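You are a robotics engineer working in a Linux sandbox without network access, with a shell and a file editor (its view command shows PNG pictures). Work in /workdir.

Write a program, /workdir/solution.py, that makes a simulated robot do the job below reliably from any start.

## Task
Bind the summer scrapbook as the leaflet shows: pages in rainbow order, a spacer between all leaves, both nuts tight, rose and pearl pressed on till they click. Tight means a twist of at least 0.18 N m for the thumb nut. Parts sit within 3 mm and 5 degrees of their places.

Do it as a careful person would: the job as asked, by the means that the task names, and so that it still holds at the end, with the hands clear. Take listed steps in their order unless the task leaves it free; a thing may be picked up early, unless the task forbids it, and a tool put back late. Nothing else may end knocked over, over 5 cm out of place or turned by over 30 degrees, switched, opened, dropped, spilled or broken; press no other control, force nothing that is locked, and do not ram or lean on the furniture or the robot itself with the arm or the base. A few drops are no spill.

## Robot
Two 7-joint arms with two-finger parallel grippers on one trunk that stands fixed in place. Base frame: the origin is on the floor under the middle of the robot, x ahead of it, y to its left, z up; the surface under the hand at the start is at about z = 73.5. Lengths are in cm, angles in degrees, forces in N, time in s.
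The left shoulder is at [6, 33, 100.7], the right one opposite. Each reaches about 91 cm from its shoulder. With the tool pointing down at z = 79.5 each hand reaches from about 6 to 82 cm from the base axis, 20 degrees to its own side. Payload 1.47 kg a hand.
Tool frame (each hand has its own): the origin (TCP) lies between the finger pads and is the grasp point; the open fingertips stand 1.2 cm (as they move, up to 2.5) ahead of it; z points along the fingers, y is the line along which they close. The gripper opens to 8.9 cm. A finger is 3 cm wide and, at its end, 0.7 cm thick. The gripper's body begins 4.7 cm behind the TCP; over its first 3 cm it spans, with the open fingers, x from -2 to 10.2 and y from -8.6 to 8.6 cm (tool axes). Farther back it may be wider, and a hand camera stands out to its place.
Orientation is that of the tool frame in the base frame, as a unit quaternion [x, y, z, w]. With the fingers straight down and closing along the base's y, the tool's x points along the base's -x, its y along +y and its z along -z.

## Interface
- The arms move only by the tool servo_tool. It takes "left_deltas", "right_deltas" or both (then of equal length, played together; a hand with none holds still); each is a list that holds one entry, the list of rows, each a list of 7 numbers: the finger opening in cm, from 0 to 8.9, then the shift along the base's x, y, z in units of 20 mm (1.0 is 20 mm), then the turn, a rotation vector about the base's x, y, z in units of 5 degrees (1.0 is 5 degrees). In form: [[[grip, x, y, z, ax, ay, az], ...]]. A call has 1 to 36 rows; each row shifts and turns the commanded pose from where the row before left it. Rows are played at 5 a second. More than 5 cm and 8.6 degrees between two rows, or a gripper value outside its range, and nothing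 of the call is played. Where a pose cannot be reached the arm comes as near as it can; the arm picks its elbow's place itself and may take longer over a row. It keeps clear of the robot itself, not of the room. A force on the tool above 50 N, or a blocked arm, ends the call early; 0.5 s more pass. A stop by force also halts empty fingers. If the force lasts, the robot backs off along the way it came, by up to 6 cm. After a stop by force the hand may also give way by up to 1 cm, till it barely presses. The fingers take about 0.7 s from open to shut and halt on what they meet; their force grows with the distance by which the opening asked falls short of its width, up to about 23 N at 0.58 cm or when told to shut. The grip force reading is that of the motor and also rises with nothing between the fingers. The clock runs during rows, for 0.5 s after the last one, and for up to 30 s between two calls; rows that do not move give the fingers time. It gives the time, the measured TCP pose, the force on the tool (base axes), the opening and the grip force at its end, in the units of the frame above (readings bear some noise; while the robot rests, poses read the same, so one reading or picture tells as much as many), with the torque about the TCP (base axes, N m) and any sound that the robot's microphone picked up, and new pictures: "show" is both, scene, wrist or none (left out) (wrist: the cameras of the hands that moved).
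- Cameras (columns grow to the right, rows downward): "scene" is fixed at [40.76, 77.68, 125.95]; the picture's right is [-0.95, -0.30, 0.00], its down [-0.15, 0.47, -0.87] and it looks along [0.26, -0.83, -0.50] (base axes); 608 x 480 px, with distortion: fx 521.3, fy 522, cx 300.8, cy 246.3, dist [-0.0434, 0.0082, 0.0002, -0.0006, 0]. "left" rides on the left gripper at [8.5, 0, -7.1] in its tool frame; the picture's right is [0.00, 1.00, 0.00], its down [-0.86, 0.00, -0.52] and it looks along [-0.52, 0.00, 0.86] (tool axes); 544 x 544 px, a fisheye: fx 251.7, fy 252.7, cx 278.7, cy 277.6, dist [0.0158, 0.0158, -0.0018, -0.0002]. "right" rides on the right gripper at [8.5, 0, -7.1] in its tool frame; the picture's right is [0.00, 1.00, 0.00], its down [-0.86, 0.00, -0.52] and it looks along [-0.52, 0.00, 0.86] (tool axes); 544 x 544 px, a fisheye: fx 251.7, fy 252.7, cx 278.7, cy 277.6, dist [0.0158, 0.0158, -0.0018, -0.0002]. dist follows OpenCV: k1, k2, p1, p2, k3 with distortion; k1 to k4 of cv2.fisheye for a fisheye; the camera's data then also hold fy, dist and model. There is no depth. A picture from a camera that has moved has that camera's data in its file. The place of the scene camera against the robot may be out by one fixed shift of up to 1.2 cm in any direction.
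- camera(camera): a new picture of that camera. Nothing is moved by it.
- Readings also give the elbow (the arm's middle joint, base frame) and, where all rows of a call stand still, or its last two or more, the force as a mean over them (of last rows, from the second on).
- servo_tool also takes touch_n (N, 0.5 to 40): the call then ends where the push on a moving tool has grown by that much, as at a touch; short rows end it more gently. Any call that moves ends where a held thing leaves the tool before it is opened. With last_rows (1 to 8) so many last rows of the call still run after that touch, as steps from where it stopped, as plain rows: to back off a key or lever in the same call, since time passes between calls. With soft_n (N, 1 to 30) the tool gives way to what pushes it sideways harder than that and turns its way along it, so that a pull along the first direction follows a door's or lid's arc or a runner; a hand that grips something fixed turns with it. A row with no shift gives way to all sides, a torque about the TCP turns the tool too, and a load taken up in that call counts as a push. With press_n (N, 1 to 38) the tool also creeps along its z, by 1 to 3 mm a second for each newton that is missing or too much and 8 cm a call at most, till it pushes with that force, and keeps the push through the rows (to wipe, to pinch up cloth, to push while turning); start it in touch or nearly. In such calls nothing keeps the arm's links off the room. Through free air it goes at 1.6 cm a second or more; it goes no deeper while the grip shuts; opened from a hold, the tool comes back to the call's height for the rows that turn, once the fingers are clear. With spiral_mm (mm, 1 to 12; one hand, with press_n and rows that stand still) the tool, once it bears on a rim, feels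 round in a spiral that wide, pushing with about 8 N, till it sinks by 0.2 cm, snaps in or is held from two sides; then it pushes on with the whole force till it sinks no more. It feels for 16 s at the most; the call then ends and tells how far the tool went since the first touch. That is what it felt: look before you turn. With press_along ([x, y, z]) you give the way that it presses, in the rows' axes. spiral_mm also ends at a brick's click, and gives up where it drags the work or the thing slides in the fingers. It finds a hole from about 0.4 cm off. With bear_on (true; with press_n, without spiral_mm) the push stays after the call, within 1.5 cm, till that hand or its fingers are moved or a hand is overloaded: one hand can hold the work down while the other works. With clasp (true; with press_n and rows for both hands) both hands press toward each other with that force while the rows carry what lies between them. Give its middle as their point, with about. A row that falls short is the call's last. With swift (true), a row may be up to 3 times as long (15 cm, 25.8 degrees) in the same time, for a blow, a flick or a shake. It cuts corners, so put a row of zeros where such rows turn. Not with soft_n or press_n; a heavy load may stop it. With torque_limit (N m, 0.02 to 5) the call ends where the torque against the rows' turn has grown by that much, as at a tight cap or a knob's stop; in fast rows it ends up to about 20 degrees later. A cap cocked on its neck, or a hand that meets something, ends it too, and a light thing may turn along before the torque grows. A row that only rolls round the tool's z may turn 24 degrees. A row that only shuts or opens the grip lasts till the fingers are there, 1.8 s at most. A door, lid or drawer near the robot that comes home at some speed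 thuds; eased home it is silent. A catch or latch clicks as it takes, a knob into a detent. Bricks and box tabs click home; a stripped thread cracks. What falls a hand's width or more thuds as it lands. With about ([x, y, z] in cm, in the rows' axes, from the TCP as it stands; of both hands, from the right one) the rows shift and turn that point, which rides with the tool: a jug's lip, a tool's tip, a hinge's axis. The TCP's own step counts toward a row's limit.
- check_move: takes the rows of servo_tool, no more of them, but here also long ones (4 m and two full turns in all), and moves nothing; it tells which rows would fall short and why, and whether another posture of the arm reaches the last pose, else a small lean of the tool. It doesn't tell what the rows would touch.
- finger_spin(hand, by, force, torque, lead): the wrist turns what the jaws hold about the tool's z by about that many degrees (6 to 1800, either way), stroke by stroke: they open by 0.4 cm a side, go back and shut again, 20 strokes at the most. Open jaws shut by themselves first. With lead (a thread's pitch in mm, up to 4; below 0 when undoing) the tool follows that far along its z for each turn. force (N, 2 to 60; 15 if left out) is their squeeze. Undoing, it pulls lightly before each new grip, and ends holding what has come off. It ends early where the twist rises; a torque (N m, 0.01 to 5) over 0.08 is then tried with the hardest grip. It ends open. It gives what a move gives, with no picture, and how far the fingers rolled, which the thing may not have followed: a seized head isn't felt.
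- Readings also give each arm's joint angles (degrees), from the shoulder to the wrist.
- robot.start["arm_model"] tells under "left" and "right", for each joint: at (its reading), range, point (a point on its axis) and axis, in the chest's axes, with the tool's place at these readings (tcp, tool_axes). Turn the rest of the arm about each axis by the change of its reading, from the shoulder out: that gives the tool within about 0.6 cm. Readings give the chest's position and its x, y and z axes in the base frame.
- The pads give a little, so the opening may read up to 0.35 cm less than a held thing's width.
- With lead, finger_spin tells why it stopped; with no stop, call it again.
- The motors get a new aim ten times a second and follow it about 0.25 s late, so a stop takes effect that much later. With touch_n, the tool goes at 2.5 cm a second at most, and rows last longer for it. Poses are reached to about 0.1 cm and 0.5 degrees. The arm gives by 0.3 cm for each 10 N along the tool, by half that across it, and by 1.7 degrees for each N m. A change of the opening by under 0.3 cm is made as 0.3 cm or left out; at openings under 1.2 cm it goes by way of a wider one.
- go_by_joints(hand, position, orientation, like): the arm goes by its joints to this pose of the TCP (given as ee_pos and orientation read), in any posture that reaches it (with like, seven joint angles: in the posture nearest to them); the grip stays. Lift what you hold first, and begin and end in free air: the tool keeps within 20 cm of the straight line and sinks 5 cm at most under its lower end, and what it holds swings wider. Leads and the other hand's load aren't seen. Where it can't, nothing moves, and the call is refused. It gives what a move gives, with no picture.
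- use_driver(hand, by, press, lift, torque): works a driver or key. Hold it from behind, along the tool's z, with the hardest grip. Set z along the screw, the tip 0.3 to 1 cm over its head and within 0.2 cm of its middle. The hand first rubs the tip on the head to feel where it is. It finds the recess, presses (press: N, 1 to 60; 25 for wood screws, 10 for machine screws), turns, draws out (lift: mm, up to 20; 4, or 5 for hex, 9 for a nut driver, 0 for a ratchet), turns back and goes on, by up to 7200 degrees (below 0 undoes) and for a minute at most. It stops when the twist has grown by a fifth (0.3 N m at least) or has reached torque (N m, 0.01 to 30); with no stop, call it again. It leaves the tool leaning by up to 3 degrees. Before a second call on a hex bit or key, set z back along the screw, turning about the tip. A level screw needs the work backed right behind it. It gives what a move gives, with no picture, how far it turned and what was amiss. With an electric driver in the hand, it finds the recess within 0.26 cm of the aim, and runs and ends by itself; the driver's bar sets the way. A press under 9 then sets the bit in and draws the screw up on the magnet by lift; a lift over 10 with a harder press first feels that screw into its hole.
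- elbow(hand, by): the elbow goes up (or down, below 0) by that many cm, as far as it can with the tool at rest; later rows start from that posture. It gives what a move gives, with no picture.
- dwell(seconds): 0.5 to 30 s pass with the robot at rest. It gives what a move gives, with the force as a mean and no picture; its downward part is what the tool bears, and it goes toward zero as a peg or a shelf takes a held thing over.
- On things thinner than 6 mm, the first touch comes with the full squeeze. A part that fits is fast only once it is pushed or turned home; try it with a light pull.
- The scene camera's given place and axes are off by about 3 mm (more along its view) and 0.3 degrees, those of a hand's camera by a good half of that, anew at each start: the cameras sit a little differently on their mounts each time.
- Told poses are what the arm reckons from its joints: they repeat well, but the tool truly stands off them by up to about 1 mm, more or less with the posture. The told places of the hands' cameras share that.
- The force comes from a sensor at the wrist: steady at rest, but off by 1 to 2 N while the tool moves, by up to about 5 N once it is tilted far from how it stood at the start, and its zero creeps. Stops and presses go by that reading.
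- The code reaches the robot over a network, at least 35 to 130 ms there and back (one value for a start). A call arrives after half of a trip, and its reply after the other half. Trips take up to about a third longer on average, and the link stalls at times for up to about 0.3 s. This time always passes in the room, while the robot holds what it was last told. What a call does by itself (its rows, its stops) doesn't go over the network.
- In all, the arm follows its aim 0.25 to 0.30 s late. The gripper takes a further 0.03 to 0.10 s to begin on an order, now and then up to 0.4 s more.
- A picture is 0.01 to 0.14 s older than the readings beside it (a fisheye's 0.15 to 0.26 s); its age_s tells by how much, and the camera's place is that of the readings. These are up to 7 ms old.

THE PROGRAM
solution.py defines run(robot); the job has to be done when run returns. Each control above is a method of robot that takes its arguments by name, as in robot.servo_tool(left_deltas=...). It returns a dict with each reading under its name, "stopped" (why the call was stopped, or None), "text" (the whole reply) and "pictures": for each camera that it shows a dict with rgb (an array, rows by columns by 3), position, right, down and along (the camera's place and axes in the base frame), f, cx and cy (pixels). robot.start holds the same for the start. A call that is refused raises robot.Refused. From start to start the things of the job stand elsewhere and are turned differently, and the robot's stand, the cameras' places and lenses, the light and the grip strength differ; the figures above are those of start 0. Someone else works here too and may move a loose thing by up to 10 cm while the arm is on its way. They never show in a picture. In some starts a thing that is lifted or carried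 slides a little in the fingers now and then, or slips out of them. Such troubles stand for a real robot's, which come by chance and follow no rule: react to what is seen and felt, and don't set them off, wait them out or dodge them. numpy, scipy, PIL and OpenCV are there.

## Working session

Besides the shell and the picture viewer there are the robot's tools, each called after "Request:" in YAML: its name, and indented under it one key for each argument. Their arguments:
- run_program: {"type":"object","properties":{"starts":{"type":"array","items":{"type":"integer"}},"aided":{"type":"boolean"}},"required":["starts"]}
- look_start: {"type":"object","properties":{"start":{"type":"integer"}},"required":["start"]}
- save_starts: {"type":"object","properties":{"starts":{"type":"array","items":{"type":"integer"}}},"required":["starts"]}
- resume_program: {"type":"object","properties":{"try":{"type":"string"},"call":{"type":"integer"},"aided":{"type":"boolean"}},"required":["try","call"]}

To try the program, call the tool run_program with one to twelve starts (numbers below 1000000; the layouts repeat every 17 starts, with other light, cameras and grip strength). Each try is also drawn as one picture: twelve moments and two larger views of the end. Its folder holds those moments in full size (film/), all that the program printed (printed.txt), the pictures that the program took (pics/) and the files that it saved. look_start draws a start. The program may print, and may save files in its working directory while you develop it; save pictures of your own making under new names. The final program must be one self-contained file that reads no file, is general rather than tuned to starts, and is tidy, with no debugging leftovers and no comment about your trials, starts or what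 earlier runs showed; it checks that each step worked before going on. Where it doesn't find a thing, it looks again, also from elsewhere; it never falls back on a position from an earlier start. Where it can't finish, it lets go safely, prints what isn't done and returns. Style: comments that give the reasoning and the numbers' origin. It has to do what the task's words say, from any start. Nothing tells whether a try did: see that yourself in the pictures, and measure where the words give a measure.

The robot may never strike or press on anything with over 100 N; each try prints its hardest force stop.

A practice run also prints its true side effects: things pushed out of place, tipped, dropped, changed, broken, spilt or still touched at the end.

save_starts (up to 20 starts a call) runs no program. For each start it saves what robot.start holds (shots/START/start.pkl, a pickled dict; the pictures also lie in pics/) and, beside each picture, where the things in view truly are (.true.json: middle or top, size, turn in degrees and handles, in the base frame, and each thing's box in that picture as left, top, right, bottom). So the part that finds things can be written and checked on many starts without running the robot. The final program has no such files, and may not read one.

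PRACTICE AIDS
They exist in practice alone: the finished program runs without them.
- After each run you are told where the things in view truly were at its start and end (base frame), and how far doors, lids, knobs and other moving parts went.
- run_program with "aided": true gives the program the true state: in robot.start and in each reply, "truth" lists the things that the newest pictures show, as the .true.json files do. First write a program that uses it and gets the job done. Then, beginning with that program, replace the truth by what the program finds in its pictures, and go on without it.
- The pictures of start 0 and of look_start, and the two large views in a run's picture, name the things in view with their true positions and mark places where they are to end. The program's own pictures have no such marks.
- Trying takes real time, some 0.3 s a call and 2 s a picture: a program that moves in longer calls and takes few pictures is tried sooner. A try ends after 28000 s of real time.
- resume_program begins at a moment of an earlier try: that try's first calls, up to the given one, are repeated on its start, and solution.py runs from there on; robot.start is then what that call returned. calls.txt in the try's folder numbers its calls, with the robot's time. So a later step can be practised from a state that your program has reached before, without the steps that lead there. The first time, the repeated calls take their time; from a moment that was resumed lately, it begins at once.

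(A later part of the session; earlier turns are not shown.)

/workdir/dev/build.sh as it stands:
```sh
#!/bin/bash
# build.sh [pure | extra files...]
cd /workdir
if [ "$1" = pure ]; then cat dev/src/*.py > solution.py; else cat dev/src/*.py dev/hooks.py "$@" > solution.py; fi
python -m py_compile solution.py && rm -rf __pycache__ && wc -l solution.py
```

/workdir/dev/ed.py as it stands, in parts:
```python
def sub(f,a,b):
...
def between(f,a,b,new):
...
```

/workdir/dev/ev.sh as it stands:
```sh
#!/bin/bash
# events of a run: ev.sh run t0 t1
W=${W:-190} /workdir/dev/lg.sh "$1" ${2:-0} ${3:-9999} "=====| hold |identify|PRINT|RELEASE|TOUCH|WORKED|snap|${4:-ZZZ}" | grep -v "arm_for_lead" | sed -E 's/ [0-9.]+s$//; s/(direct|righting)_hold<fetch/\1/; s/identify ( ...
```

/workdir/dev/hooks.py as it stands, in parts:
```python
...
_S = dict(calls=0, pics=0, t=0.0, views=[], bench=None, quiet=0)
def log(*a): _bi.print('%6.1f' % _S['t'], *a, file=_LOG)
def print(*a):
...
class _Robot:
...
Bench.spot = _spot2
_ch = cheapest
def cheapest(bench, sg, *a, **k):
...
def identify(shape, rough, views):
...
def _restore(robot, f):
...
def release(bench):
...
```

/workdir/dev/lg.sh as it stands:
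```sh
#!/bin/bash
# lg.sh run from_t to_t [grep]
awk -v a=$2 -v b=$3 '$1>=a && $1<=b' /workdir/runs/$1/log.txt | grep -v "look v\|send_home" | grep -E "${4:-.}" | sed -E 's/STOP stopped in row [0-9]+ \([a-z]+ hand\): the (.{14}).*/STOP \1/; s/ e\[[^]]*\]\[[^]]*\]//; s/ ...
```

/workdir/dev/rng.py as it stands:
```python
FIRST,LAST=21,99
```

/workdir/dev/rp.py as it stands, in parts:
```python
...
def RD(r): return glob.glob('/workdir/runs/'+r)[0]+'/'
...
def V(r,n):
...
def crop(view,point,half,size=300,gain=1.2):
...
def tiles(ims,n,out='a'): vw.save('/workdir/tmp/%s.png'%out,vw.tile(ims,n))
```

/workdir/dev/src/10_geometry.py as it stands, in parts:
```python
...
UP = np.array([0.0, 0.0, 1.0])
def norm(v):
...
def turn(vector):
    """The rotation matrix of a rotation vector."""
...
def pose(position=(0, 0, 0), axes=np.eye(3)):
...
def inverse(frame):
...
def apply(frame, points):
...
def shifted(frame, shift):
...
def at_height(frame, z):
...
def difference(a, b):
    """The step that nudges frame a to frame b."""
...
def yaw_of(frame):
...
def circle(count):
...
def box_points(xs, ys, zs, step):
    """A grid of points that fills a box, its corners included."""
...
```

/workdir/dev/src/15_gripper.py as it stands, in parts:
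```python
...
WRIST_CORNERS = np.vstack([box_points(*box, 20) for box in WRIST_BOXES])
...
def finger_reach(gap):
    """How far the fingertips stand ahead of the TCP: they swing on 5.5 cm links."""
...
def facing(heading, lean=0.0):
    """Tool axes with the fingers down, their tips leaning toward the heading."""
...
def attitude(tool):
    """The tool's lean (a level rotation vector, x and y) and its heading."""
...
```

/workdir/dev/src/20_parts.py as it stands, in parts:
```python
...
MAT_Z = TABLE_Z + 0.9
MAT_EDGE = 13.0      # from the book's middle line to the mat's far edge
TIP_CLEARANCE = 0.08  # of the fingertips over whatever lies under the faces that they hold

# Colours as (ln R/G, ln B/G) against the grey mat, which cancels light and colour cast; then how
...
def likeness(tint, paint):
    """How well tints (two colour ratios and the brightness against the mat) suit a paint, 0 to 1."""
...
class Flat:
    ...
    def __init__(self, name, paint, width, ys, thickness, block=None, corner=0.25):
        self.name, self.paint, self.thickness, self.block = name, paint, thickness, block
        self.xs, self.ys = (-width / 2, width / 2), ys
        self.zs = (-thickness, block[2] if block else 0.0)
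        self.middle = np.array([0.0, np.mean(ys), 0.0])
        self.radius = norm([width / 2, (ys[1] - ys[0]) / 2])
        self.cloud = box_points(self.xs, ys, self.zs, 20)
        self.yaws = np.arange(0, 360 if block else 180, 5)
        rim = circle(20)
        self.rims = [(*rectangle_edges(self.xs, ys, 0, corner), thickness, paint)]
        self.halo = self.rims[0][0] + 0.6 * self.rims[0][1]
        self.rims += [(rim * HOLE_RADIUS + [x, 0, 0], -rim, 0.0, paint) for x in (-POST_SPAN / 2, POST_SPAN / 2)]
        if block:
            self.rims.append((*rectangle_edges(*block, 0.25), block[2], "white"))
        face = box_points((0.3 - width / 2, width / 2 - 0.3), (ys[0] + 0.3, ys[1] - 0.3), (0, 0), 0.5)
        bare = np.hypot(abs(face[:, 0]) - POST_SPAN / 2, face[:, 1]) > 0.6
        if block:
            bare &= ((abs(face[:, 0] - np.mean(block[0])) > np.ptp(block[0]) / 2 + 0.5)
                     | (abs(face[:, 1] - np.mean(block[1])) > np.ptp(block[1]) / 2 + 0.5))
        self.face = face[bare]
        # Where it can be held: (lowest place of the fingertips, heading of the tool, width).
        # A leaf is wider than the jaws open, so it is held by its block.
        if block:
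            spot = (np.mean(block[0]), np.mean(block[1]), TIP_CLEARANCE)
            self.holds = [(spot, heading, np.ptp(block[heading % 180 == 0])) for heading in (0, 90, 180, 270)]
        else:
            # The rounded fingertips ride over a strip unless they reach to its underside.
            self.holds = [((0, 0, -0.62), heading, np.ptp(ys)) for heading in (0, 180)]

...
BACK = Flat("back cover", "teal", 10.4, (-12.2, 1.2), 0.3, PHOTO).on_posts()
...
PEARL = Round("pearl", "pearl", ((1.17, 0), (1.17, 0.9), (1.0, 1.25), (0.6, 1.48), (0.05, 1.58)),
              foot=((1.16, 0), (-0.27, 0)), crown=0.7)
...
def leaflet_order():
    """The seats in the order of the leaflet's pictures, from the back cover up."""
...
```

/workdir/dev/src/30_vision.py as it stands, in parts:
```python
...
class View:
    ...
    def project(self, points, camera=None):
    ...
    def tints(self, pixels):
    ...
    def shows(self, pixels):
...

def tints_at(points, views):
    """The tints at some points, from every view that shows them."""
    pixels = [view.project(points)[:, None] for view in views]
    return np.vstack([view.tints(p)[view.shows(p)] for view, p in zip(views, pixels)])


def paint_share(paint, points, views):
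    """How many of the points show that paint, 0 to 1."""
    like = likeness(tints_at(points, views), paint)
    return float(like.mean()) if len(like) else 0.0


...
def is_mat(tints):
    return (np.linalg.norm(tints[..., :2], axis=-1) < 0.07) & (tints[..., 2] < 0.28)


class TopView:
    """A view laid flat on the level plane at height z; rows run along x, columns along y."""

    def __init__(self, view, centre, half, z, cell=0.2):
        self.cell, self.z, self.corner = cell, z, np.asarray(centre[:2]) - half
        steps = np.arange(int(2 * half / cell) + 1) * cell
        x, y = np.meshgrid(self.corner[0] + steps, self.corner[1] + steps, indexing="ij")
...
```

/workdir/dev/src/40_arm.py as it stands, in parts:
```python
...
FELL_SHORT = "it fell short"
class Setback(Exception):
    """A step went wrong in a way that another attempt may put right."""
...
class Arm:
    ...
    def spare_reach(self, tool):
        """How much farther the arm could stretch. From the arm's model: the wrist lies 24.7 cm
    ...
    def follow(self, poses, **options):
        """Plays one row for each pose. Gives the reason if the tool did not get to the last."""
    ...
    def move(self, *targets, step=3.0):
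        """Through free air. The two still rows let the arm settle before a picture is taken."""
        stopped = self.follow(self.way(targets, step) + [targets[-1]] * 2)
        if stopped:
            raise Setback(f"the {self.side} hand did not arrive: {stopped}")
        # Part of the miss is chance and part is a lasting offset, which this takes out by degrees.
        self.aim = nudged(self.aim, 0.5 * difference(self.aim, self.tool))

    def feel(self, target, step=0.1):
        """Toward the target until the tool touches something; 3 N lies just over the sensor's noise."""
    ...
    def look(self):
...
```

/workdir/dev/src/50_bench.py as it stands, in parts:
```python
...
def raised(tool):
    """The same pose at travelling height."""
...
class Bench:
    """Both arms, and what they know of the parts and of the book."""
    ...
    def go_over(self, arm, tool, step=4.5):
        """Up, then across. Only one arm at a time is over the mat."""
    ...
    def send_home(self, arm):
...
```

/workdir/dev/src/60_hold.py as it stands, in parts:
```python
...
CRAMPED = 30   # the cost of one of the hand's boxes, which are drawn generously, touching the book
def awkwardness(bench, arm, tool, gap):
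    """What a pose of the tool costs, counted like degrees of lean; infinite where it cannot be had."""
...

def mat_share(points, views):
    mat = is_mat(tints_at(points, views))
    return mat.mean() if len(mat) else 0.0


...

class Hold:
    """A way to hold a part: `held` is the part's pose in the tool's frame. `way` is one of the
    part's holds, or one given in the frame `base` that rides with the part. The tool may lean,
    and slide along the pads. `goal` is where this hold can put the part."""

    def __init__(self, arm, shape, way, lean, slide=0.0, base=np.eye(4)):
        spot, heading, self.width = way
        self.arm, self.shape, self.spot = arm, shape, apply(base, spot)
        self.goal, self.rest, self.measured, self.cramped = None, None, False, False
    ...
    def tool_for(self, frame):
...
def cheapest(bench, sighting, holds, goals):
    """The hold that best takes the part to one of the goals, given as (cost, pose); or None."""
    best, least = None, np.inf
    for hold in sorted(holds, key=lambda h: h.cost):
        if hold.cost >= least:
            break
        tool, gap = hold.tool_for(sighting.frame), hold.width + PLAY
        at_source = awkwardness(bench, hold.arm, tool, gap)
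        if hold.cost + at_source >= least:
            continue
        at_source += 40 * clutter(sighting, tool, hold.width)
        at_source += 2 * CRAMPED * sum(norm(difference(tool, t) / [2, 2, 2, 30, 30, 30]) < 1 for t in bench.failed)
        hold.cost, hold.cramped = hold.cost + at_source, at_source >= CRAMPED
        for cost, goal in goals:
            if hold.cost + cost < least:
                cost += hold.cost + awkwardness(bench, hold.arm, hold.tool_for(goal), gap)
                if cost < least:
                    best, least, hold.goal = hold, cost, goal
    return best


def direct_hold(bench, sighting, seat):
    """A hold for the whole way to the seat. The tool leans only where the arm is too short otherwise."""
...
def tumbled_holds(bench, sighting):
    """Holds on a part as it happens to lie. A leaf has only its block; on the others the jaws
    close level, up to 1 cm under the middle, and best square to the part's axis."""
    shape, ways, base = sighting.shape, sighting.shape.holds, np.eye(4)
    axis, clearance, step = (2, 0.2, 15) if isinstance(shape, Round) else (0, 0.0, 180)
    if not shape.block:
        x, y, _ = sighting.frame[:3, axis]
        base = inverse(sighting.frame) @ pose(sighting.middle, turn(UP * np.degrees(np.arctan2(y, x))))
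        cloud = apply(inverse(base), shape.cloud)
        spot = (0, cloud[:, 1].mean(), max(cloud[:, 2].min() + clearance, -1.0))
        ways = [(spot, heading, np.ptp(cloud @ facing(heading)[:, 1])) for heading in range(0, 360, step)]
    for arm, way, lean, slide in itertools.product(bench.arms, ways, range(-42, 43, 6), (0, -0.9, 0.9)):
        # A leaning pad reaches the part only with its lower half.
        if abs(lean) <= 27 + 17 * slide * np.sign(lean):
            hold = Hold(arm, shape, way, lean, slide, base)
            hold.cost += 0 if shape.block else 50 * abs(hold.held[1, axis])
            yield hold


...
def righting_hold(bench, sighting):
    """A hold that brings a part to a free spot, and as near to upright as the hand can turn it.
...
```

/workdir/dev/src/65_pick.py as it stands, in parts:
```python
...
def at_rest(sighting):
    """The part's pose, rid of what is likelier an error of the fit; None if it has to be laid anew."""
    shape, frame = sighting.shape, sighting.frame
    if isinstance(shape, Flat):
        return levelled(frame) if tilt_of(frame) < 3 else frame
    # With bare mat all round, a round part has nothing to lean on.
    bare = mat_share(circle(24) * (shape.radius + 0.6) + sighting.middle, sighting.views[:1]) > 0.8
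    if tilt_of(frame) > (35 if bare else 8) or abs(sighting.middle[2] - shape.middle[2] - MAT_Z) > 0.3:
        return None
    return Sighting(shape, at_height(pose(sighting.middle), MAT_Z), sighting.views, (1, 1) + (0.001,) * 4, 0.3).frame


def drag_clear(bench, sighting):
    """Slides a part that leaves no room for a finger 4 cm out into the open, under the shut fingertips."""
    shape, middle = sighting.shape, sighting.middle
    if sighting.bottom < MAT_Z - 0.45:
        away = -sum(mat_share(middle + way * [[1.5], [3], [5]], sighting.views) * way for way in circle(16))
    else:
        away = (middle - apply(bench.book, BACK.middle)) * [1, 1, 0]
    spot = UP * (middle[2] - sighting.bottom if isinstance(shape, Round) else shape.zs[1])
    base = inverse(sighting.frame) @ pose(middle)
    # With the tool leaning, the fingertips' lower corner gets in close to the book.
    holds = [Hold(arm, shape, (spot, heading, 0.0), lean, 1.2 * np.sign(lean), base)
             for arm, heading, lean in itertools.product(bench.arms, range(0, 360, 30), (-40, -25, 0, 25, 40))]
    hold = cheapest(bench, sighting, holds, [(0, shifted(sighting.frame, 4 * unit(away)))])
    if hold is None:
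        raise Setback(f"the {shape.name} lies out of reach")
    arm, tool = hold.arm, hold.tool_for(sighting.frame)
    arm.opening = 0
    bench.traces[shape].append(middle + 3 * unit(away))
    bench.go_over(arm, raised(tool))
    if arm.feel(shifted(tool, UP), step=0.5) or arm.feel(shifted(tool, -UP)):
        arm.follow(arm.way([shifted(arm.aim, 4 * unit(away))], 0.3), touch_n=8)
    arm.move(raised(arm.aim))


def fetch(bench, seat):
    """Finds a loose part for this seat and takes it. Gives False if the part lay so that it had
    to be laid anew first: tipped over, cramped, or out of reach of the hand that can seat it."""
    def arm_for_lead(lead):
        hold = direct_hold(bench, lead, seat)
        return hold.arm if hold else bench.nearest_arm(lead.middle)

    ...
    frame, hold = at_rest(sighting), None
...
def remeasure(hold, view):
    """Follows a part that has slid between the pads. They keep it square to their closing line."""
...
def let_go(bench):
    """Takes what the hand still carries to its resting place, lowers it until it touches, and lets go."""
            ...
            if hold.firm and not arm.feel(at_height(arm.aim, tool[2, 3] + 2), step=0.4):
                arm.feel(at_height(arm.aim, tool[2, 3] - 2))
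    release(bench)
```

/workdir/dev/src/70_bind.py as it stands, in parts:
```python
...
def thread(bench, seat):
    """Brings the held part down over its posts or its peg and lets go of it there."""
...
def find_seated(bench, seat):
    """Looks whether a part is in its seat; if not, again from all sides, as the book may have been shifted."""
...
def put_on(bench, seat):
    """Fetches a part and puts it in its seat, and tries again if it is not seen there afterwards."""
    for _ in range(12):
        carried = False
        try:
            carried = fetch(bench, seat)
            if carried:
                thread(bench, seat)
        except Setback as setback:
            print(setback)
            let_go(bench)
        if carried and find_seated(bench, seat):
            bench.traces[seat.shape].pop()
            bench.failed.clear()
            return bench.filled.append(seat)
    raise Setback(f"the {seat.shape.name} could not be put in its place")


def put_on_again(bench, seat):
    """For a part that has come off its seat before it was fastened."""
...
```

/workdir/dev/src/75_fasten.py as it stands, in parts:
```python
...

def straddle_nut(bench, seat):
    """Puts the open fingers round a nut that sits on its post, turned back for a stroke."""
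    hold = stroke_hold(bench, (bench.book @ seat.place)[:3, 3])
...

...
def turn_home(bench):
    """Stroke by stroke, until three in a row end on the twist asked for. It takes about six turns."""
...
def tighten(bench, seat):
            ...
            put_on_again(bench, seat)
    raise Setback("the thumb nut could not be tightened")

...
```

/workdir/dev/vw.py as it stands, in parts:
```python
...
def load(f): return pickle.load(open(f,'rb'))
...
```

View /workdir/tmp/a.png

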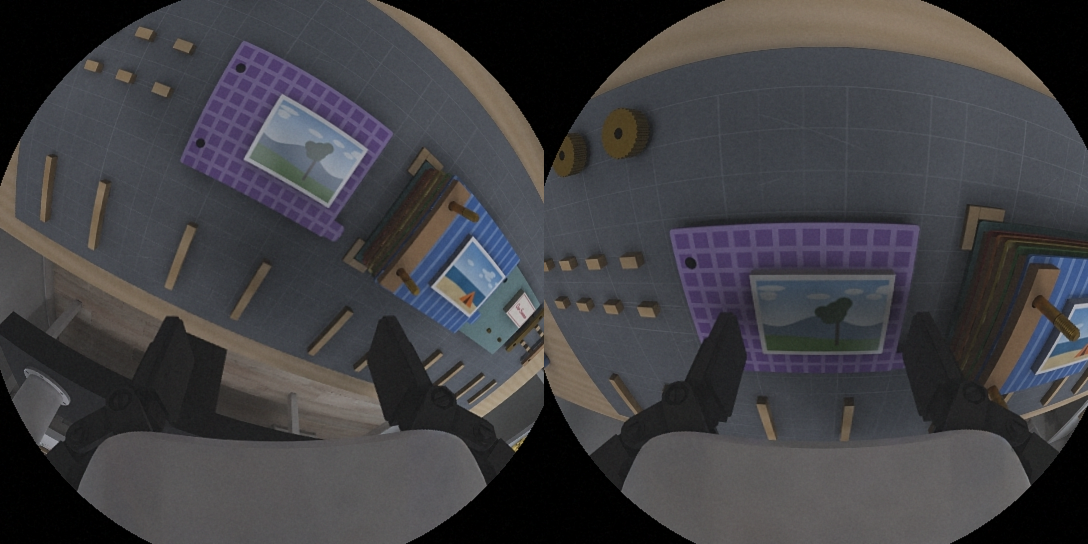

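```bash
cd /workdir/dev; W=210 ./ev.sh 038_start67 1385 2200 "pick_up |drag_clear" | head -70
```

```text
1389.9 id pearl v128 [80.2 -43.7 74.8] FOUND [80.19 -43.66 75.23] t1 s0.89 w0.89 m0.81
1389.9 hold direct pearl right w 2.34 cost 9.9+0.1 from [79.82 -43.56 77.35] [-2. -9. -15.] to [68.09 -12.44 83.54] [2. -9. 15.] tilt 0>0
1398.2 fit230 pearl last_look<pick_up [133] [80.26 -43.68 74.54] rv[0.2 0.5] yaw -0.0 d [0.06 -0.02 0.14] [0.2 0.5 -0. ] sup 0.79 weak 0.79 vis 1.00 paint 0.16 0.00
1402.1 #693 R command<pick_up [79.82 -43.55 77.38] rv[-2.1 -8.6] yaw -14.6 F [-0.1, 0.7, 0.5] Tz 0.0 gap 3.39 0.1 
1409.5 PRINT the right hand did not arrive: stopped in row 14 (right hand): the held thing left the tool; the commanded pose is now the measured one
1409.5 RELEASE pearl [-6.67 -1.84 3.18 -0.04 -0.04 0.04] [-0.2 0.8 0.1]
1431.9 id pearl v140 [61.5 -13.7 75.3] FOUND [61.49 -13.65 75.2 ] t1 s0.93 w0.93 m0.77
1431.9 hold direct pearl right w 2.34 cost 4.6+0.1 from [61.49 -13.65 77.14] [0. 0. -15.] to [68.47 -12.28 83.13] [-0. 0. 15.] tilt 0>0
1440.2 fit237 pearl last_look<pick_up [145] [61.4 -13.59 74.46] rv[0. -0.] yaw -0.0 d [-0.09 0.06 0.06] [0. -0. -0.] sup 0.71 weak 0.71 vis 1.00 paint 0.00 0.00
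1443.8 #724 R command<pick_up [61.52 -13.62 77.77] rv[0. -0.] yaw -15.1 F [-0.2, 0.4, 1.0] Tz 0.0 gap 3.44 0.0 STOP force on the t
1443.8 PRINT the fingers do not get down beside the pearl
1453.7 id pearl v146 [61.5 -13.7 75.3] FOUND [61.49 -13.66 75.21] t2 s0.95 w0.95 m0.78
1453.7 hold direct pearl right w 2.34 cost 6.4+0.1 from [61.49 -13.66 77.14] [0. -0. 165.] to [68.47 -12.28 83.13] [-0. 0. 15.] tilt 0>0
1465.2 fit239 pearl last_look<pick_up [151] [61.47 -13.6 74.5 ] rv[0. -0.4] yaw 0.0 d [-0.02 0.06 0.1 ] [0. -0.4 0. ] sup 0.96 weak 0.96 vis 1.00 paint 0.06 0.00
1468.9 #738 R command<pick_up [61.52 -13.62 77.82] rv[0. -0.] yaw 164.9 F [-0.1, 0.7, 1.0] Tz 0.01 gap 3.39 0.1 STOP force on the t
1468.9 PRINT the fingers do not get down beside the pearl
1481.5 id pearl v152 [61.6 -13.7 75.2] FOUND [61.51 -13.65 75.23] t2 s0.96 w0.96 m0.78
1481.5 hold direct pearl right w 2.34 cost 8.9+0.1 from [61.51 -13.65 77.14] [0. -0. 45.] to [68.47 -12.28 83.13] [-0. 0. 15.] tilt 0>0
1489.8 fit241 pearl last_look<pick_up [157] [61.58 -13.59 74.54] rv[-0.5 0.2] yaw 0.0 d [0.07 0.05 0.14] [-0.5 0.2 0. ] sup 0.95 weak 0.95 vis 1.00 paint 0.00 0.00
1493.4 #752 R command<pick_up [61.54 -13.59 77.77] rv[0.1 0.1] yaw 45.2 F [-0.8, 0.9, 1.4] Tz 0.02 gap 3.44 0.7 STOP force on the t
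1493.4 PRINT the fingers do not get down beside the pearl
1503.0 id pearl v158 [61.6 -13.7 75.6] FOUND [61.5 -13.65 75.21] t1 s0.95 w0.95 m0.77
1503.0 hold drag_clear<fetch pearl right w 0.00 cost 17.7+0.2 from [61.5 -13.65 78.44] [0. 0. 30.] to [57.98 -15.55 78.44] [0. 0. 30.] tilt 1>1
1518.0 #766 R command<drag_clear [58.05 -15.55 78.32] rv[-0.1 -0. ] yaw 30.0 F [-0.2, 1.0, 0.4] Tz 0.0 gap 0.0 21.4 
1528.5 id pearl v163 [61.5 -13.7 75.6] FOUND [61.49 -13.66 75.22] t2 s0.94 w0.94 m0.81
1528.5 hold direct pearl right w 2.34 cost 4.6+0.1 from [61.49 -13.65 77.14] [0. -0. -15.] to [68.47 -12.28 83.13] [-0. 0. 15.] tilt 0>0
1536.9 fit244 pearl last_look<pick_up [168] [61.49 -13.64 74.46] rv[0.1 -0. ] yaw 0.0 d [-0. 0.02 0.06] [0.1 -0. 0. ] sup 0.78 weak 0.78 vis 1.00 paint 0.00 0.00
1540.4 #781 R command<pick_up [61.56 -13.61 77.8 ] rv[-0.1 0. ] yaw -14.9 F [-0.1, 1.1, 1.0] Tz 0.02 gap 3.39 0.1 STOP force on the t
1540.4 PRINT the fingers do not get down beside the pearl
1550.3 id pearl v169 [61.5 -13.7 75.6] FOUND [61.49 -13.66 75.21] t2 s0.95 w0.95 m0.81
1550.3 hold direct pearl right w 2.34 cost 6.4+0.1 from [61.49 -13.66 77.14] [0. -0. 165.] to [68.47 -12.28 83.13] [-0. 0. 15.] tilt 0>0
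1561.9 fit246 pearl last_look<pick_up [174] [61.48 -13.63 74.53] rv[-0.2 -0.5] yaw -0.0 d [-0.01 0.02 0.13] [-0.2 -0.5 -0. ] sup 0.96 weak 0.96 vis 1.00 paint 0.02 0.00
1565.7 #795 R command<pick_up [61.48 -13.58 77.81] rv[-0.1 0. ] yaw 164.9 F [-0.4, 0.9, 1.3] Tz 0.03 gap 3.47 0.2 STOP force on the t
1565.7 PRINT the fingers do not get down beside the pearl
1578.3 id pearl v175 [61.5 -13.7 75.5] FOUND [61.5 -13.65 75.2 ] t2 s0.93 w0.93 m0.81
1578.3 hold direct pearl right w 2.34 cost 8.4+0.1 from [61.5 -13.65 77.14] [-0. -0. 45.] to [68.47 -12.28 83.13] [-0. 0. 15.] tilt 0>0
1587.2 fit248 pearl last_look<pick_up [180] [61.56 -13.63 74.57] rv[-0.5 0.6] yaw 0.0 d [0.06 0.01 0.17] [-0.5 0.6 0. ] sup 0.98 weak 0.98 vis 1.00 paint 0.00 0.00
1590.8 #809 R command<pick_up [61.54 -13.67 77.8 ] rv[-0.2 0.2] yaw 45.0 F [-0.4, 1.5, 0.7] Tz 0.02 gap 3.44 0.0 STOP force on the t
1590.8 PRINT the fingers do not get down beside the pearl
1600.4 id pearl v181 [61.5 -13.7 75.6] FOUND [61.5 -13.65 75.2 ] t1 s0.96 w0.96 m0.83
1600.4 hold drag_clear<fetch pearl right w 0.00 cost 17.2+0.2 from [61.5 -13.65 78.45] [-0. 0. 30.] to [57.98 -15.55 78.45] [-0. 0. 30.] tilt 1>1
1615.4 #823 R command<drag_clear [57.98 -15.61 78.31] rv[0.2 0.1] yaw 29.8 F [-1.0, 1.5, 0.6] Tz 0.02 gap 0.0 22.1 
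1625.8 id pearl v186 [61.5 -13.7 75.5] FOUND [61.49 -13.66 75.22] t2 s0.95 w0.95 m0.82
1625.8 hold direct pearl right w 2.34 cost 4.6+0.1 from [61.49 -13.65 77.14] [0. -0. -15.] to [68.47 -12.28 83.13] [-0. 0. 15.] tilt 0>0
1634.3 fit251 pearl last_look<pick_up [191] [61.55 -13.67 74.45] rv[0.1 0. ] yaw 0.0 d [0.06 -0.01 0.05] [0.1 0. 0. ] sup 0.65 weak 0.65 vis 1.00 paint 0.00 0.00
1638.0 #838 R command<pick_up [61.52 -13.63 77.78] rv[0.1 -0. ] yaw -14.8 F [-0.7, 1.5, 1.0] Tz 0.02 gap 3.44 0.1 STOP force on the t
1638.0 PRINT the fingers do not get down beside the pearl
1647.8 id pearl v192 [61.5 -13.7 75.6] FOUND [61.5 -13.65 75.22] t2 s0.93 w0.93 m0.80
1647.8 hold direct pearl right w 2.34 cost 6.4+0.1 from [61.5 -13.65 77.14] [0. -0. 165.] to [68.47 -12.28 83.13] [-0. 0. 15.] tilt 0>0
1659.3 fit253 pearl last_look<pick_up [197] [61.46 -13.65 74.5 ] rv[-0.2 -0.5] yaw -0.0 d [-0.04 0. 0.1 ] [-0.2 -0.5 -0. ] sup 0.85 weak 0.85 vis 1.00 paint 0.02 0.00
1662.9 #852 R command<pick_up [61.5 -13.64 77.77] rv[0.1 0.2] yaw 164.9 F [-0.9, 1.0, 1.1] Tz 0.03 gap 3.39 0.1 STOP force on the t
1662.9 PRINT the fingers do not get down beside the pearl
1675.5 id pearl v198 [61.5 -13.7 75.6] FOUND [61.49 -13.65 75.19] t2 s0.94 w0.94 m0.80
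1675.5 hold direct pearl right w 2.34 cost 8.4+0.1 from [61.49 -13.66 77.14] [0. -0. 45.] to [68.47 -12.28 83.13] [-0. 0. 15.] tilt 0>0
1684.1 fit255 pearl last_look<pick_up [203] [61.57 -13.61 74.54] rv[-0.5 0.5] yaw 0.0 d [0.07 0.05 0.14] [-0.5 0.5 0. ] sup 0.89 weak 0.89 vis 1.00 paint 0.08 0.00
1687.7 #866 R command<pick_up [61.54 -13.7 77.77] rv[0.1 0. ] yaw 45.1 F [-0.6, 1.4, 1.7] Tz 0.02 gap 3.47 0.0 STOP force on the t
1687.7 PRINT the fingers do not get down beside the pearl
1687.7 PRINT the pearl could not be put in its place
1692.4 PRINT Not done: put on the pearl, press home the pearl.
```

```bash
cd /workdir/dev; cat > t1.py <<'E'
from rp import *
r='038_start67'
p=np.array([61.5,-13.65,75.2])
tiles([crop(V(r,i),p,5,size=360,gain=1.5) for i in (140,141,143,145,151,157)],3)
E
python t1.py; W=230 ./lg.sh 038_start67 1503 1522 "#"
```

```text
1503.0 #761 R command<move [55.4 -25.5 86.73] rv[0.1 -0.2] yaw 8.9 F [-0.2, 1.4, 0.6] Tz 0.0 gap 8.88 0.0 
1507.5 #763 R command<move [61.51 -13.62 86.72] rv[-0.1 -0. ] yaw 29.7 F [0.0, 1.2, 0.5] Tz 0.01 gap 0.0 21.9 
1511.1 #764 R command<feel [61.49 -13.63 79.45] rv[-0. 0.1] yaw 30.0 F [-0.2, 1.0, 0.6] Tz 0.01 gap 0.0 21.4 
1514.6 #765 R command<feel [61.48 -13.66 78.32] rv[-0. 0.1] yaw 30.0 F [-0.6, 1.1, 1.5] Tz 0.01 gap 0.0 21.6 STOP force on the t
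1518.0 #766 R command<drag_clear [58.05 -15.55 78.32] rv[-0.1 -0. ] yaw 30.0 F [-0.2, 1.0, 0.4] Tz 0.0 gap 0.0 21.4 
1519.7 #767 R command<move [57.97 -15.55 86.74] rv[-0.1 -0. ] yaw 30.0 F [-0.3, 1.3, 0.4] Tz 0.01 gap 0.0 21.6 
1521.1 #768 R command<move [52.75 -17.66 86.74] rv[0. -0.] yaw 18.4 F [-0.4, 1.4, 0.6] Tz 0.02 gap 8.88 0.1 
```

View /workdir/tmp/a.png

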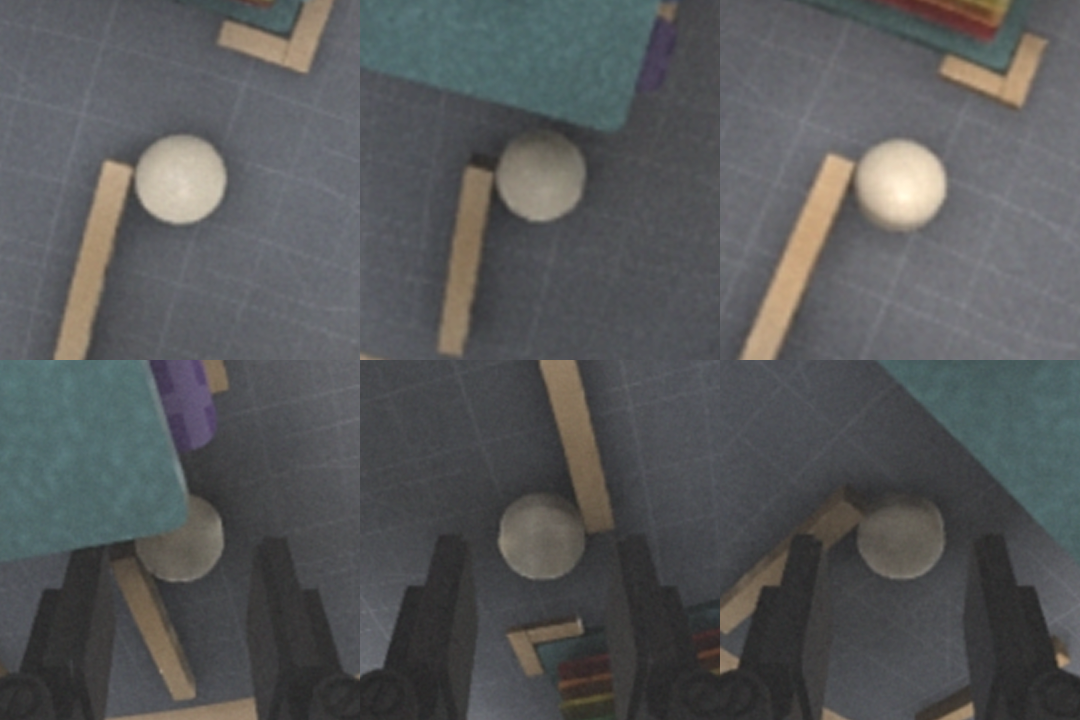

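```bash
cd /workdir/dev; cat ed.py; cat x7.py; cat mkst.py; cat x10.py; cat h1.py | head -40
```

```text
def sub(f,a,b):
    import glob; f=glob.glob('/workdir/dev/src/'+f+'*')[0] if f[0].isdigit() else '/workdir/dev/'+f
    s=open(f).read(); assert s.count(a)==1,(f,a,s.count(a)); open(f,'w').write(s.replace(a,b))
def between(f,a,b,new):
    import glob; f=glob.glob('/workdir/dev/src/'+f+'*')[0] if f[0].isdigit() else '/workdir/dev/'+f
    s=open(f).read(); i=s.index(a); j=s.index(b,i) if b else len(s); open(f,'w').write(s[:i]+new+s[j:])

def run(robot):
    robot=_Robot(robot); bench=_restore(robot,_ST); _S['step']=FIRST-1
    for a in bench.arms: a.aim=a.tool; a.parked=apart(a.tool,a.home)<2; a.opening=min(a.gap,WIDEST)
    for sh,p in globals().get('TRACE',[]): bench.traces[sh].append(np.array(p,float))
    try: work(bench,_steps()[FIRST:LAST])
    except (Setback,Missing) as e: print('NOT DONE',e)
    for a in bench.arms: bench.send_home(a)
import pickle,sys,glob,os
d=glob.glob('/workdir/runs/'+sys.argv[1])[0]
st=pickle.load(open(d+'/state_%s.pkl'%sys.argv[2],'rb'))
if os.path.exists(d+'/hold.pkl'): st['hold']=pickle.load(open(d+'/hold.pkl','rb'))
open('/workdir/dev/stx.py','w').write('\n_ST=_pk.loads(%r)\n'%pickle.dumps(st))

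def _flip(s, axis):
    c=pose(s.shape.middle); s.frame=nudged(s.frame@c,np.r_[0,0,0,axis])@inverse(c)
def run(robot):
    robot=_Robot(robot); bench=_restore(robot,_ST)
    for shape in (PEARL,ROSE,NUT):
        s=first_found(bench.searches(shape,lambda l:bench.nearest_arm(l.middle)),shape)
        for k in range(2):
            try:
                if k==0: s.frame=at_height(pose(s.middle),MAT_Z); _flip(s,[0,178*(1),0])
                else: _flip(s,[0,0,180])
                h=righting_hold(bench,s)
                if k==0 and tilt_of(h.goal)>115: _flip(s,[0,4,0]); h=righting_hold(bench,s)
                h.rest=h.goal; bench.doubted=s.middle; pick_up(bench,s,h); let_go(bench)
            except Setback as e: print(e); let_go(bench)
            s=bench.search_near(h.arm,shape,bench.traces[shape][-1])
            if not s: print('lost',shape.name); break
from rp import *
D=[('028*',NUT,[14,15,16,17,18],[54.3,7.1]),('028*',ROSE,[21,22,23,24,25],[55.6,-22.3]),('028*',SPACER,[37,38,39,40,41],[59.3,-9.9]),('028*',SPACER,[44,45,46,47,48],[67.3,-16.9]),('028*',BAR,[51,52,53,54,55],[59.8,-1.9]),
('028*',SPACER,[6,7,8,9,10],[55.7,19.1]),('028*',PEARL,[44,45,46,47,48],[67.3,-16.9]),('028*',NUT,[51,52,53,54,55],[59.8,-1.9]),
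('025_start45',PAGES[4],[76,77,79,81,83],[58,-12])]
def test(r,sh,ns,c):
    vs=[V(r,n) for n in ns]; t=time.time(); cells=box_points(c[0]+np.array([-13,13]),c[1]+np.array([-13,13]),(74,83.4),0.6); print(sh.name,end=': ')
    for p in rough_poses(sh,vs,cells):
        ss=[Sighting(sh,q,vs,(1,1,1,15,15,15),0.8) for q in sh.postures(p)]; ss.sort(key=lambda s:-s.support)
        s=identify(sh,p,vs); ok=bool(s); s=s or ss[0]
        print('%s%s t%.0f s%.2f w%.2f m%.2f |'%('OK'*ok,np.round(s.middle,1),tilt_of(s.frame),s.support,s.weakest,s.merit),end=' ')
    print()
if __name__=='__main__':
  for d in D: test(*d)
```

```bash
cd /workdir/dev; cat > e1.py <<'E'
from ed import *
sub('20','TIP_CLEARANCE = 0.08  # of the fingertips over whatever lies under the faces that they hold\n','')
sub('20','''        # Where it can be held: (lowest place of the fingertips, heading of the tool, width).
        # A leaf is wider than the jaws open, so it is held by its block.
        if block:
            spot = (np.mean(block[0]), np.mean(block[1]), TIP_CLEARANCE)
''','''        # Where it can be held: (lowest place of the fingertips, heading of the tool, width).
        # The rounded fingertips ride over so low a wall unless they reach down to its foot.
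        if block:
            # A leaf is wider than the jaws open, so it is held by its block.
            spot = (np.mean(block[0]), np.mean(block[1]), 0)
''')
sub('20','''            # The rounded fingertips ride over a strip unless they reach to its underside.
''','')
sub('30','''def tints_at(points, views):
    """The tints at some points, from every view that shows them."""
    pixels = [view.project(points)[:, None] for view in views]
    return np.vstack([view.tints(p)[view.shows(p)] for view, p in zip(views, pixels)])


def paint_share(paint, points, views):
    """How many of the points show that paint, 0 to 1."""
    like = likeness(tints_at(points, views), paint)
''','''def paint_share(paint, points, views):
    """How many of the points show that paint, 0 to 1."""
    pixels = [view.project(points)[:, None] for view in views]
    like = likeness(np.vstack([view.tints(p)[view.shows(p)] for view, p in zip(views, pixels)]), paint)
''')
sub('30','''    return (np.linalg.norm(tints[..., :2], axis=-1) < 0.07) & (tints[..., 2] < 0.28)
''','''    return (np.linalg.norm(tints[..., :2], axis=-1) < 0.07) & (tints[..., 2] < 0.28)


def bare_share(points, views):
    """How many of the points lie over bare mat, 0 to 1. What stands nearby hides it from some sides only."""
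    pixels = [view.project(points * [1, 1, 0] + MAT_Z * UP)[:, None] for view in views]
    shown = [view.shows(p) for view, p in zip(views, pixels)]
    return np.mean(sum(is_mat(view.tints(p)) & s for view, p, s in zip(views, pixels, shown)) > 0.3 * sum(shown))
''')
sub('40','''        stopped = self.follow(self.way(targets, step) + [targets[-1]] * 2)
        if stopped:
''','''        stopped = self.follow(self.way(targets, step) + [targets[-1]] * 2)
        if stopped == FELL_SHORT and norm(difference(self.tool, targets[-1])[:3]) < 2:
            # An aim that was read off while something pushed the hand aside is wrong by that much.
            stopped = self.follow(self.way(targets[-1:], step) + [targets[-1]] * 2)
        if stopped:
''')
between('60','def mat_share(','class Hold:','''def higher_ground(sighting, points):
    """At how many of the points the ground is higher than the part's own, 0 to 1: the mat beside
    a part on the table, anything else beside a part on the mat."""
    if sighting.bottom > MAT_Z + 0.3 or sighting.shape.block:
        return 0.0
    share = bare_share(points, sighting.views)
    return share if sighting.bottom < MAT_Z - 0.45 else 1 - share


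def clutter(sighting, tool, width):
    """The cost of what is under the fingers. Half a square centimetre of a rail is enough to stop them."""
    tip = finger_reach(width)
    soles = np.vstack([box_points((-1.7, 1.7), (side * (width / 2 + 0.3), side * (width / 2 + 1.5)), (tip, tip), 0.3)
                       for side in (-1, 1)])
    share = higher_ground(sighting, apply(tool, soles))
    return CRAMPED * (min(1, share / 0.06) + share)


''')
sub('60','''        at_source += 40 * clutter(sighting, tool, hold.width)
        at_source += 2 * CRAMPED * sum(norm(difference(tool, t) / [2, 2, 2, 30, 30, 30]) < 1 for t in bench.failed)
        hold.cost, hold.cramped = hold.cost + at_source, at_source >= CRAMPED
        for cost, goal in goals:
            if hold.cost + cost < least:
                cost += hold.cost + awkwardness(bench, hold.arm, hold.tool_for(goal), gap)
                if cost < least:
                    best, least, hold.goal = hold, cost, goal
    return best
''','''        failures = sum(norm(difference(tool, t) / [2, 2, 2, 30, 30, 30]) < 1 for t in bench.failed)
        at_source += clutter(sighting, tool, hold.width) + 2 * CRAMPED * failures
        so_far, hold.cramped = hold.cost + at_source, at_source >= CRAMPED
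        for cost, goal in goals:
            if so_far + cost < least:
                cost += so_far + awkwardness(bench, hold.arm, hold.tool_for(goal), gap)
                if cost < least:
                    best, least, hold.cost, hold.goal = hold, cost, cost, goal
    return best
''')
sub('60','''        spot = (0, cloud[:, 1].mean(), max(cloud[:, 2].min() + clearance, -1.0))
        ways = [(spot, heading, np.ptp(cloud @ facing(heading)[:, 1])) for heading in range(0, 360, step)]
''','''        spot = np.array([0, cloud[:, 1].mean(), max(cloud[:, 2].min() + clearance, -1.0)])
        ways = [(spot + offset * base[axis, :3], heading, np.ptp(cloud @ facing(heading)[:, 1]))
                for heading, offset in itertools.product(range(0, 360, step), offsets)]
''')
sub('60','''    close level, up to 1 cm under the middle, and best square to the part's axis."""''','''    close level, up to 1 cm under the axis, and best square to it and near its middle."""''')
sub('60','''    axis, clearance, step = (2, 0.2, 15) if isinstance(shape, Round) else (0, 0.0, 180)
''','''    axis, clearance, step, offsets = (2, 0.2, 15, [0]) if isinstance(shape, Round) else (0, 0, 180, [0, -1.5, 1.5, -3, 3])
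''')
sub('60','''            hold.cost += 0 if shape.block else 50 * abs(hold.held[1, axis])
''','''            hold.cost += 0 if shape.block else 50 * abs(hold.held[1, axis]) + 3 * abs(way[0][0])
''')
sub('65','''    bare = mat_share(circle(24) * (shape.radius + 0.6) + sighting.middle, sighting.views[:1]) > 0.8
''','''    bare = bare_share(circle(24) * (shape.radius + 0.4) + sighting.middle, sighting.views) > 0.95
''')
between('65','def drag_clear(','def fetch(','''def push_clear(bench, sighting):
    """Pushes a part that leaves the fingers no room 3 cm out into the open, with the shut fingertips."""
    shape, middle, pushes = sighting.shape, sighting.middle, []
    base, cloud = inverse(sighting.frame) @ pose(middle), apply(sighting.frame, shape.cloud) - middle
    headings = yaw_of(sighting.frame) + np.arange(0, 360, 30 if isinstance(shape, Round) else 90)
    ways = np.array([facing(heading)[:, 0] for heading in headings])
    for heading, way in zip(headings, ways):
        behind = way * ((cloud @ way).min() - 1.2) + UP * (cloud[:, 2].min() + 0.1)
        holds = [Hold(arm, shape, (behind, heading + side, 0.0), lean, slide, base) for arm, lean, (side, slide)
                 in itertools.product(bench.arms, range(-30, 31, 15), ((-90, 0), (90, 0), (0, -0.8), (180, 0.8)))]
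        track = np.vstack([apply(sighting.frame, shape.halo) + k * way for k in range(1, 6)])
        track = track[((track - middle) @ ways.T > (cloud @ ways.T).max(0)).any(1)]
        goal = (300 * higher_ground(sighting, track), shifted(sighting.frame, 3.5 * way))
        pushes.append(cheapest(bench, sighting, holds, [goal]))
    hold = min(filter(None, pushes), key=lambda h: h.cost, default=None)
    if hold is None:
        raise Setback(f"the {shape.name} lies out of reach")
    arm, tool, shift = hold.arm, hold.tool_for(sighting.frame), (hold.goal - sighting.frame)[:3, 3]
    arm.opening, bench.failed = 0, [tool]  # should this push not help, the next goes another way
    bench.traces[shape].append(middle + shift)
    bench.go_over(arm, raised(tool))
    if arm.feel(shifted(tool, 1.5 * UP), step=0.5) or arm.feel(tool):
        arm.move(shifted(arm.aim, 0.1 * UP))
    arm.follow(arm.way([shifted(arm.aim, shift)], 0.3), touch_n=5)
    arm.move(raised(arm.aim))


''')
sub('65','''        bench.failed.clear()
        drag_clear(bench, sighting)
''','''        push_clear(bench, sighting)
''')
sub('65','''        drag_clear(bench, sighting)
''','''        push_clear(bench, sighting)
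''')
sub('65','''                arm.feel(at_height(arm.aim, tool[2, 3] - 2))
    release(bench)
''','''                arm.feel(at_height(arm.aim, tool[2, 3] - 2))
    release(bench)


@contextlib.contextmanager
def attempt(bench):
    """A stretch of work that a setback ends early, and with an empty hand."""
    try:
        yield
    except Setback as setback:
        print(setback)
        with contextlib.suppress(Setback):
            let_go(bench)
''')
between('70','''    for _ in range(12):
        carried = False''','''    raise Setback(f"the {seat.shape.name} could not be put''','''    carried = False
    for _ in range(16):
        with attempt(bench):
            if not carried and fetch(bench, seat):
                carried = True
                thread(bench, seat)
        with attempt(bench):
            if carried and find_seated(bench, seat):
                bench.traces[seat.shape].pop()
                bench.failed.clear()
                return bench.filled.append(seat)
            carried = False
''')
between('75','''        try:
            straddle_nut''','''    raise Setback("the thumb nut could not be tightened")''','''        with attempt(bench):
            straddle_nut(bench, seat)
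            return turn_home(bench)
        if not find_seated(bench, seat):
            put_on_again(bench, seat)
''')
E
python e1.py; grep -n "mat_share\|tints_at\|drag_clear\|TIP_CLEAR" src/* hooks.py
cat > t1.py <<'E'
from rp import *
import types
r='038_start67'
st=pickle.load(open(RD(r)+'state_21.pkl','rb'))
class R: start=pickle.load(open('/workdir/shots/16/start.pkl','rb'))
b=Bench(R); b.book=st['book']; b.filled=list(leaflet_order())[:st['filled']]
vs=[V(r,i) for i in range(140,145)]
s=identify(PEARL,pose([61.5,-13.65,74.4]),vs); seat=list(leaflet_order())[-1]
print(s.middle, at_rest(s) is not None)
def d(h):
    if h is None: print(None); return
    a,g=h.tool_for(s.frame),h.tool_for(h.goal); print(h.arm.side,h.cost,h.cramped,a[:3,3],attitude(a).round(),g[:3,3],attitude(g).round(),'clutter',clutter(s,a,h.width))
t=time.time(); d(direct_hold(b,s,seat)); print(time.time()-t)
t=time.time(); d(righting_hold(b,s)); print(time.time()-t)
for hd in range(-90,90,15):
    h=Hold(b.arms[1],PEARL,((0,0,.25),hd,2.34),0); a=h.tool_for(pose([61.5,-13.65,74.4])); print(hd,round(clutter(s,a,2.34),1),round(awkwardness(b,h.arm,a,3.44),1),end=' | ')
_c=cheapest
def cheapest(*a):
    h=_c(*a); d(h); return h
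globals()['cheapest']=cheapest
import rp; rp.cheapest=cheapest
try: push_clear(b,s)
except Exception as e: print(repr(e))
E
python t1.py
```

```text
[ 61.49 -13.65  75.2 ] True
right 19.15951558763113 False [ 61.3  -13.51  77.29] [ -3.  -4. -33.] [ 68.21 -12.41  83.48] [ 2. -6. 15.] clutter 12.230769230769248
0.19389057159423828
right 13.832756652757066 False [ 60.66 -12.84  77.22] [ -4.  -4. -45.] [ 61.31 -25.18  77.21] [ 1. -7.  0.] clutter 0.0
0.20866918563842773
-90 32.3 31.8 | -75 4.1 31.6 | -60 0.0 31.3 | -45 0.0 31.1 | -30 16.3 30.8 | -15 32.5 0.6 | 0 34.4 0.3 | 15 36.9 0.1 | 30 37.2 0.2 | 45 36.2 0.4 | 60 35.1 30.7 | 75 34.8 30.9 | right 133.49304008405284 True [ 58.32 -13.48  76.92] [ 0.  0. -3.] [ 61.81 -13.67  76.92] [ 0.  0. -3.] clutter 36.0
right 69.71407733261418 False [ 58.65 -15.09  76.92] [ 0.  0. 27.] [ 61.78 -13.51  76.92] [ 0.  0. 27.] clutter 0.0
right 39.144069122472814 False [ 59.41 -16.84  77.22] [13. -8. 57.] [ 61.32 -13.91  77.22] [13. -8. 57.] clutter 0.0
right 63.03537681120714 True [ 61.36 -16.02  76.92] [ 0.  0. -3.] [ 61.55 -12.52  76.92] [ 0.  0. -3.] clutter 32.30769230769231
right 81.44056266372914 True [ 62.56 -15.77  76.92] [ 0.  0. 27.] [ 60.98 -12.64  76.92] [ 0.  0. 27.] clutter 32.07692307692307
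right 123.1478285036721 True [ 63.13 -15.48  77.22] [13. -8. 57.] [ 60.2  -13.56  77.22] [13. -8. 57.] clutter 33.23076923076923
right 154.62384169143127 True [ 64.03 -13.79  77.22] [ -1. -15.  -3.] [ 60.54 -13.6   77.22] [ -1. -15.  -3.] clutter 36.46153846153847
right 48.515278521438525 False [ 63.24 -12.77  77.34] [ 14. -27.  27.] [ 60.11 -14.35  77.34] [ 14. -27.  27.] clutter 8.153846153846125
left 55.05361220439687 True [ 62.26 -11.32  77.22] [ -8. -13. -33.] [ 60.35 -14.25  77.22] [ -8. -13. -33.] clutter 34.38461538461538
right 43.604107346708346 True [ 61.62 -11.29  76.92] [ 0.  0. -3.] [ 61.43 -14.78  76.92] [ 0.  0. -3.] clutter 37.38461538461539
right 42.42145418708293 True [ 60.42 -11.53  76.92] [ 0.  0. 27.] [ 62.   -14.66  76.92] [ 0.  0. 27.] clutter 39.46153846153846
right 99.37259132884294 True [ 58.83 -11.91  76.92] [  0.   0. -33.] [ 61.76 -13.83  76.92] [  0.   0. -33.] clutter 41.76923076923077
AttributeError("type object 'R' has no attribute 'Refused'")
```

```bash
cd /workdir/dev; cat > e1.py <<'E'
from ed import *
sub('60','''"""The cost of what is under the fingers. Half a square centimetre of a rail is enough to stop them."""''','''"""The cost of what is under the fingers; the very corner of a page's rail is enough to stop them."""''')
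sub('60','share / 0.06','share / 0.03')
sub('65','''        goal = (300 * higher_ground(sighting, track), shifted(sighting.frame, 3.5 * way))
        pushes.append(cheapest(bench, sighting, holds, [goal]))
''','''        to_book = norm(middle + 3.5 * way - apply(bench.book, BACK.middle))
        cost = 300 * higher_ground(sighting, track) + 3 * max(0.0, 14 - to_book)
        pushes.append(cheapest(bench, sighting, holds, [(cost, shifted(sighting.frame, 3.5 * way))]))
''')
E
python e1.py
cat > x11.py <<'E'

def run(robot):
    robot=_Robot(robot); bench=_restore(robot,_ST); rng=np.random.default_rng(SEED); seats=list(leaflet_order())
    for shape,n,rolls in PLAN:
        seat=[s for s in seats[len(bench.filled):] if s.shape is shape][0]
        for k in range(n+1):
            log('=====',shape.name,k); t0=_S['t']; got=False
            try:
                for a in range(10):
                    with attempt(bench):
                        if fetch(bench,seat):
                            h=bench.hold; bench.go_over(h.arm,raised(shifted(h.tool_for(h.goal),[-9,0,0]))); remeasure(h,h.arm.look()); got=True
                    if got: break
            except Missing as e: print('MISSING',e); break
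            print('RESULT',shape.name,k,'ok' if got else 'FAILED','attempts',a+1,'%.0fs'%(_S['t']-t0)); bench.failed.clear(); bench.traces[shape].clear()
            if not got: break
            with attempt(bench):
                if k==n: let_go(bench); break
                bm=apply(bench.book,BACK.middle)
                while True:
                    p=np.array([rng.uniform(*XR),bm[1]+rng.uniform(*YR),0]); tool=raised(pose(p,facing(rng.uniform(-60,60),rng.uniform(-20,20))@turn([rng.choice([-1,1])*rng.uniform(*rolls),0,0])))
                    if h.arm.spare_reach(tool)>1 and norm((p-bm)[:2])>NEAR and apply(tool,WRIST_CORNERS)[:,2].min()>MAT_Z+(3 if norm((p-bm)[:2])>24 else 8): break
                bench.go_over(h.arm,tool); release(bench)
    for a in bench.arms: bench.send_home(a)
E
python mkst.py 038_start67 12; grep "STATE 12" ../runs/038_start67/log.txt; echo "SEED=1; PLAN=[(SPACER,8,(20,55)),(BAR,6,(0,50))]; XR=(50,76); YR=(5,35); NEAR=9" > rng.py; ./build.sh dev/stx.py dev/rng.py dev/x11.py
```

```text
 628.2 STATE 12 call 322
1824 solution.py
```

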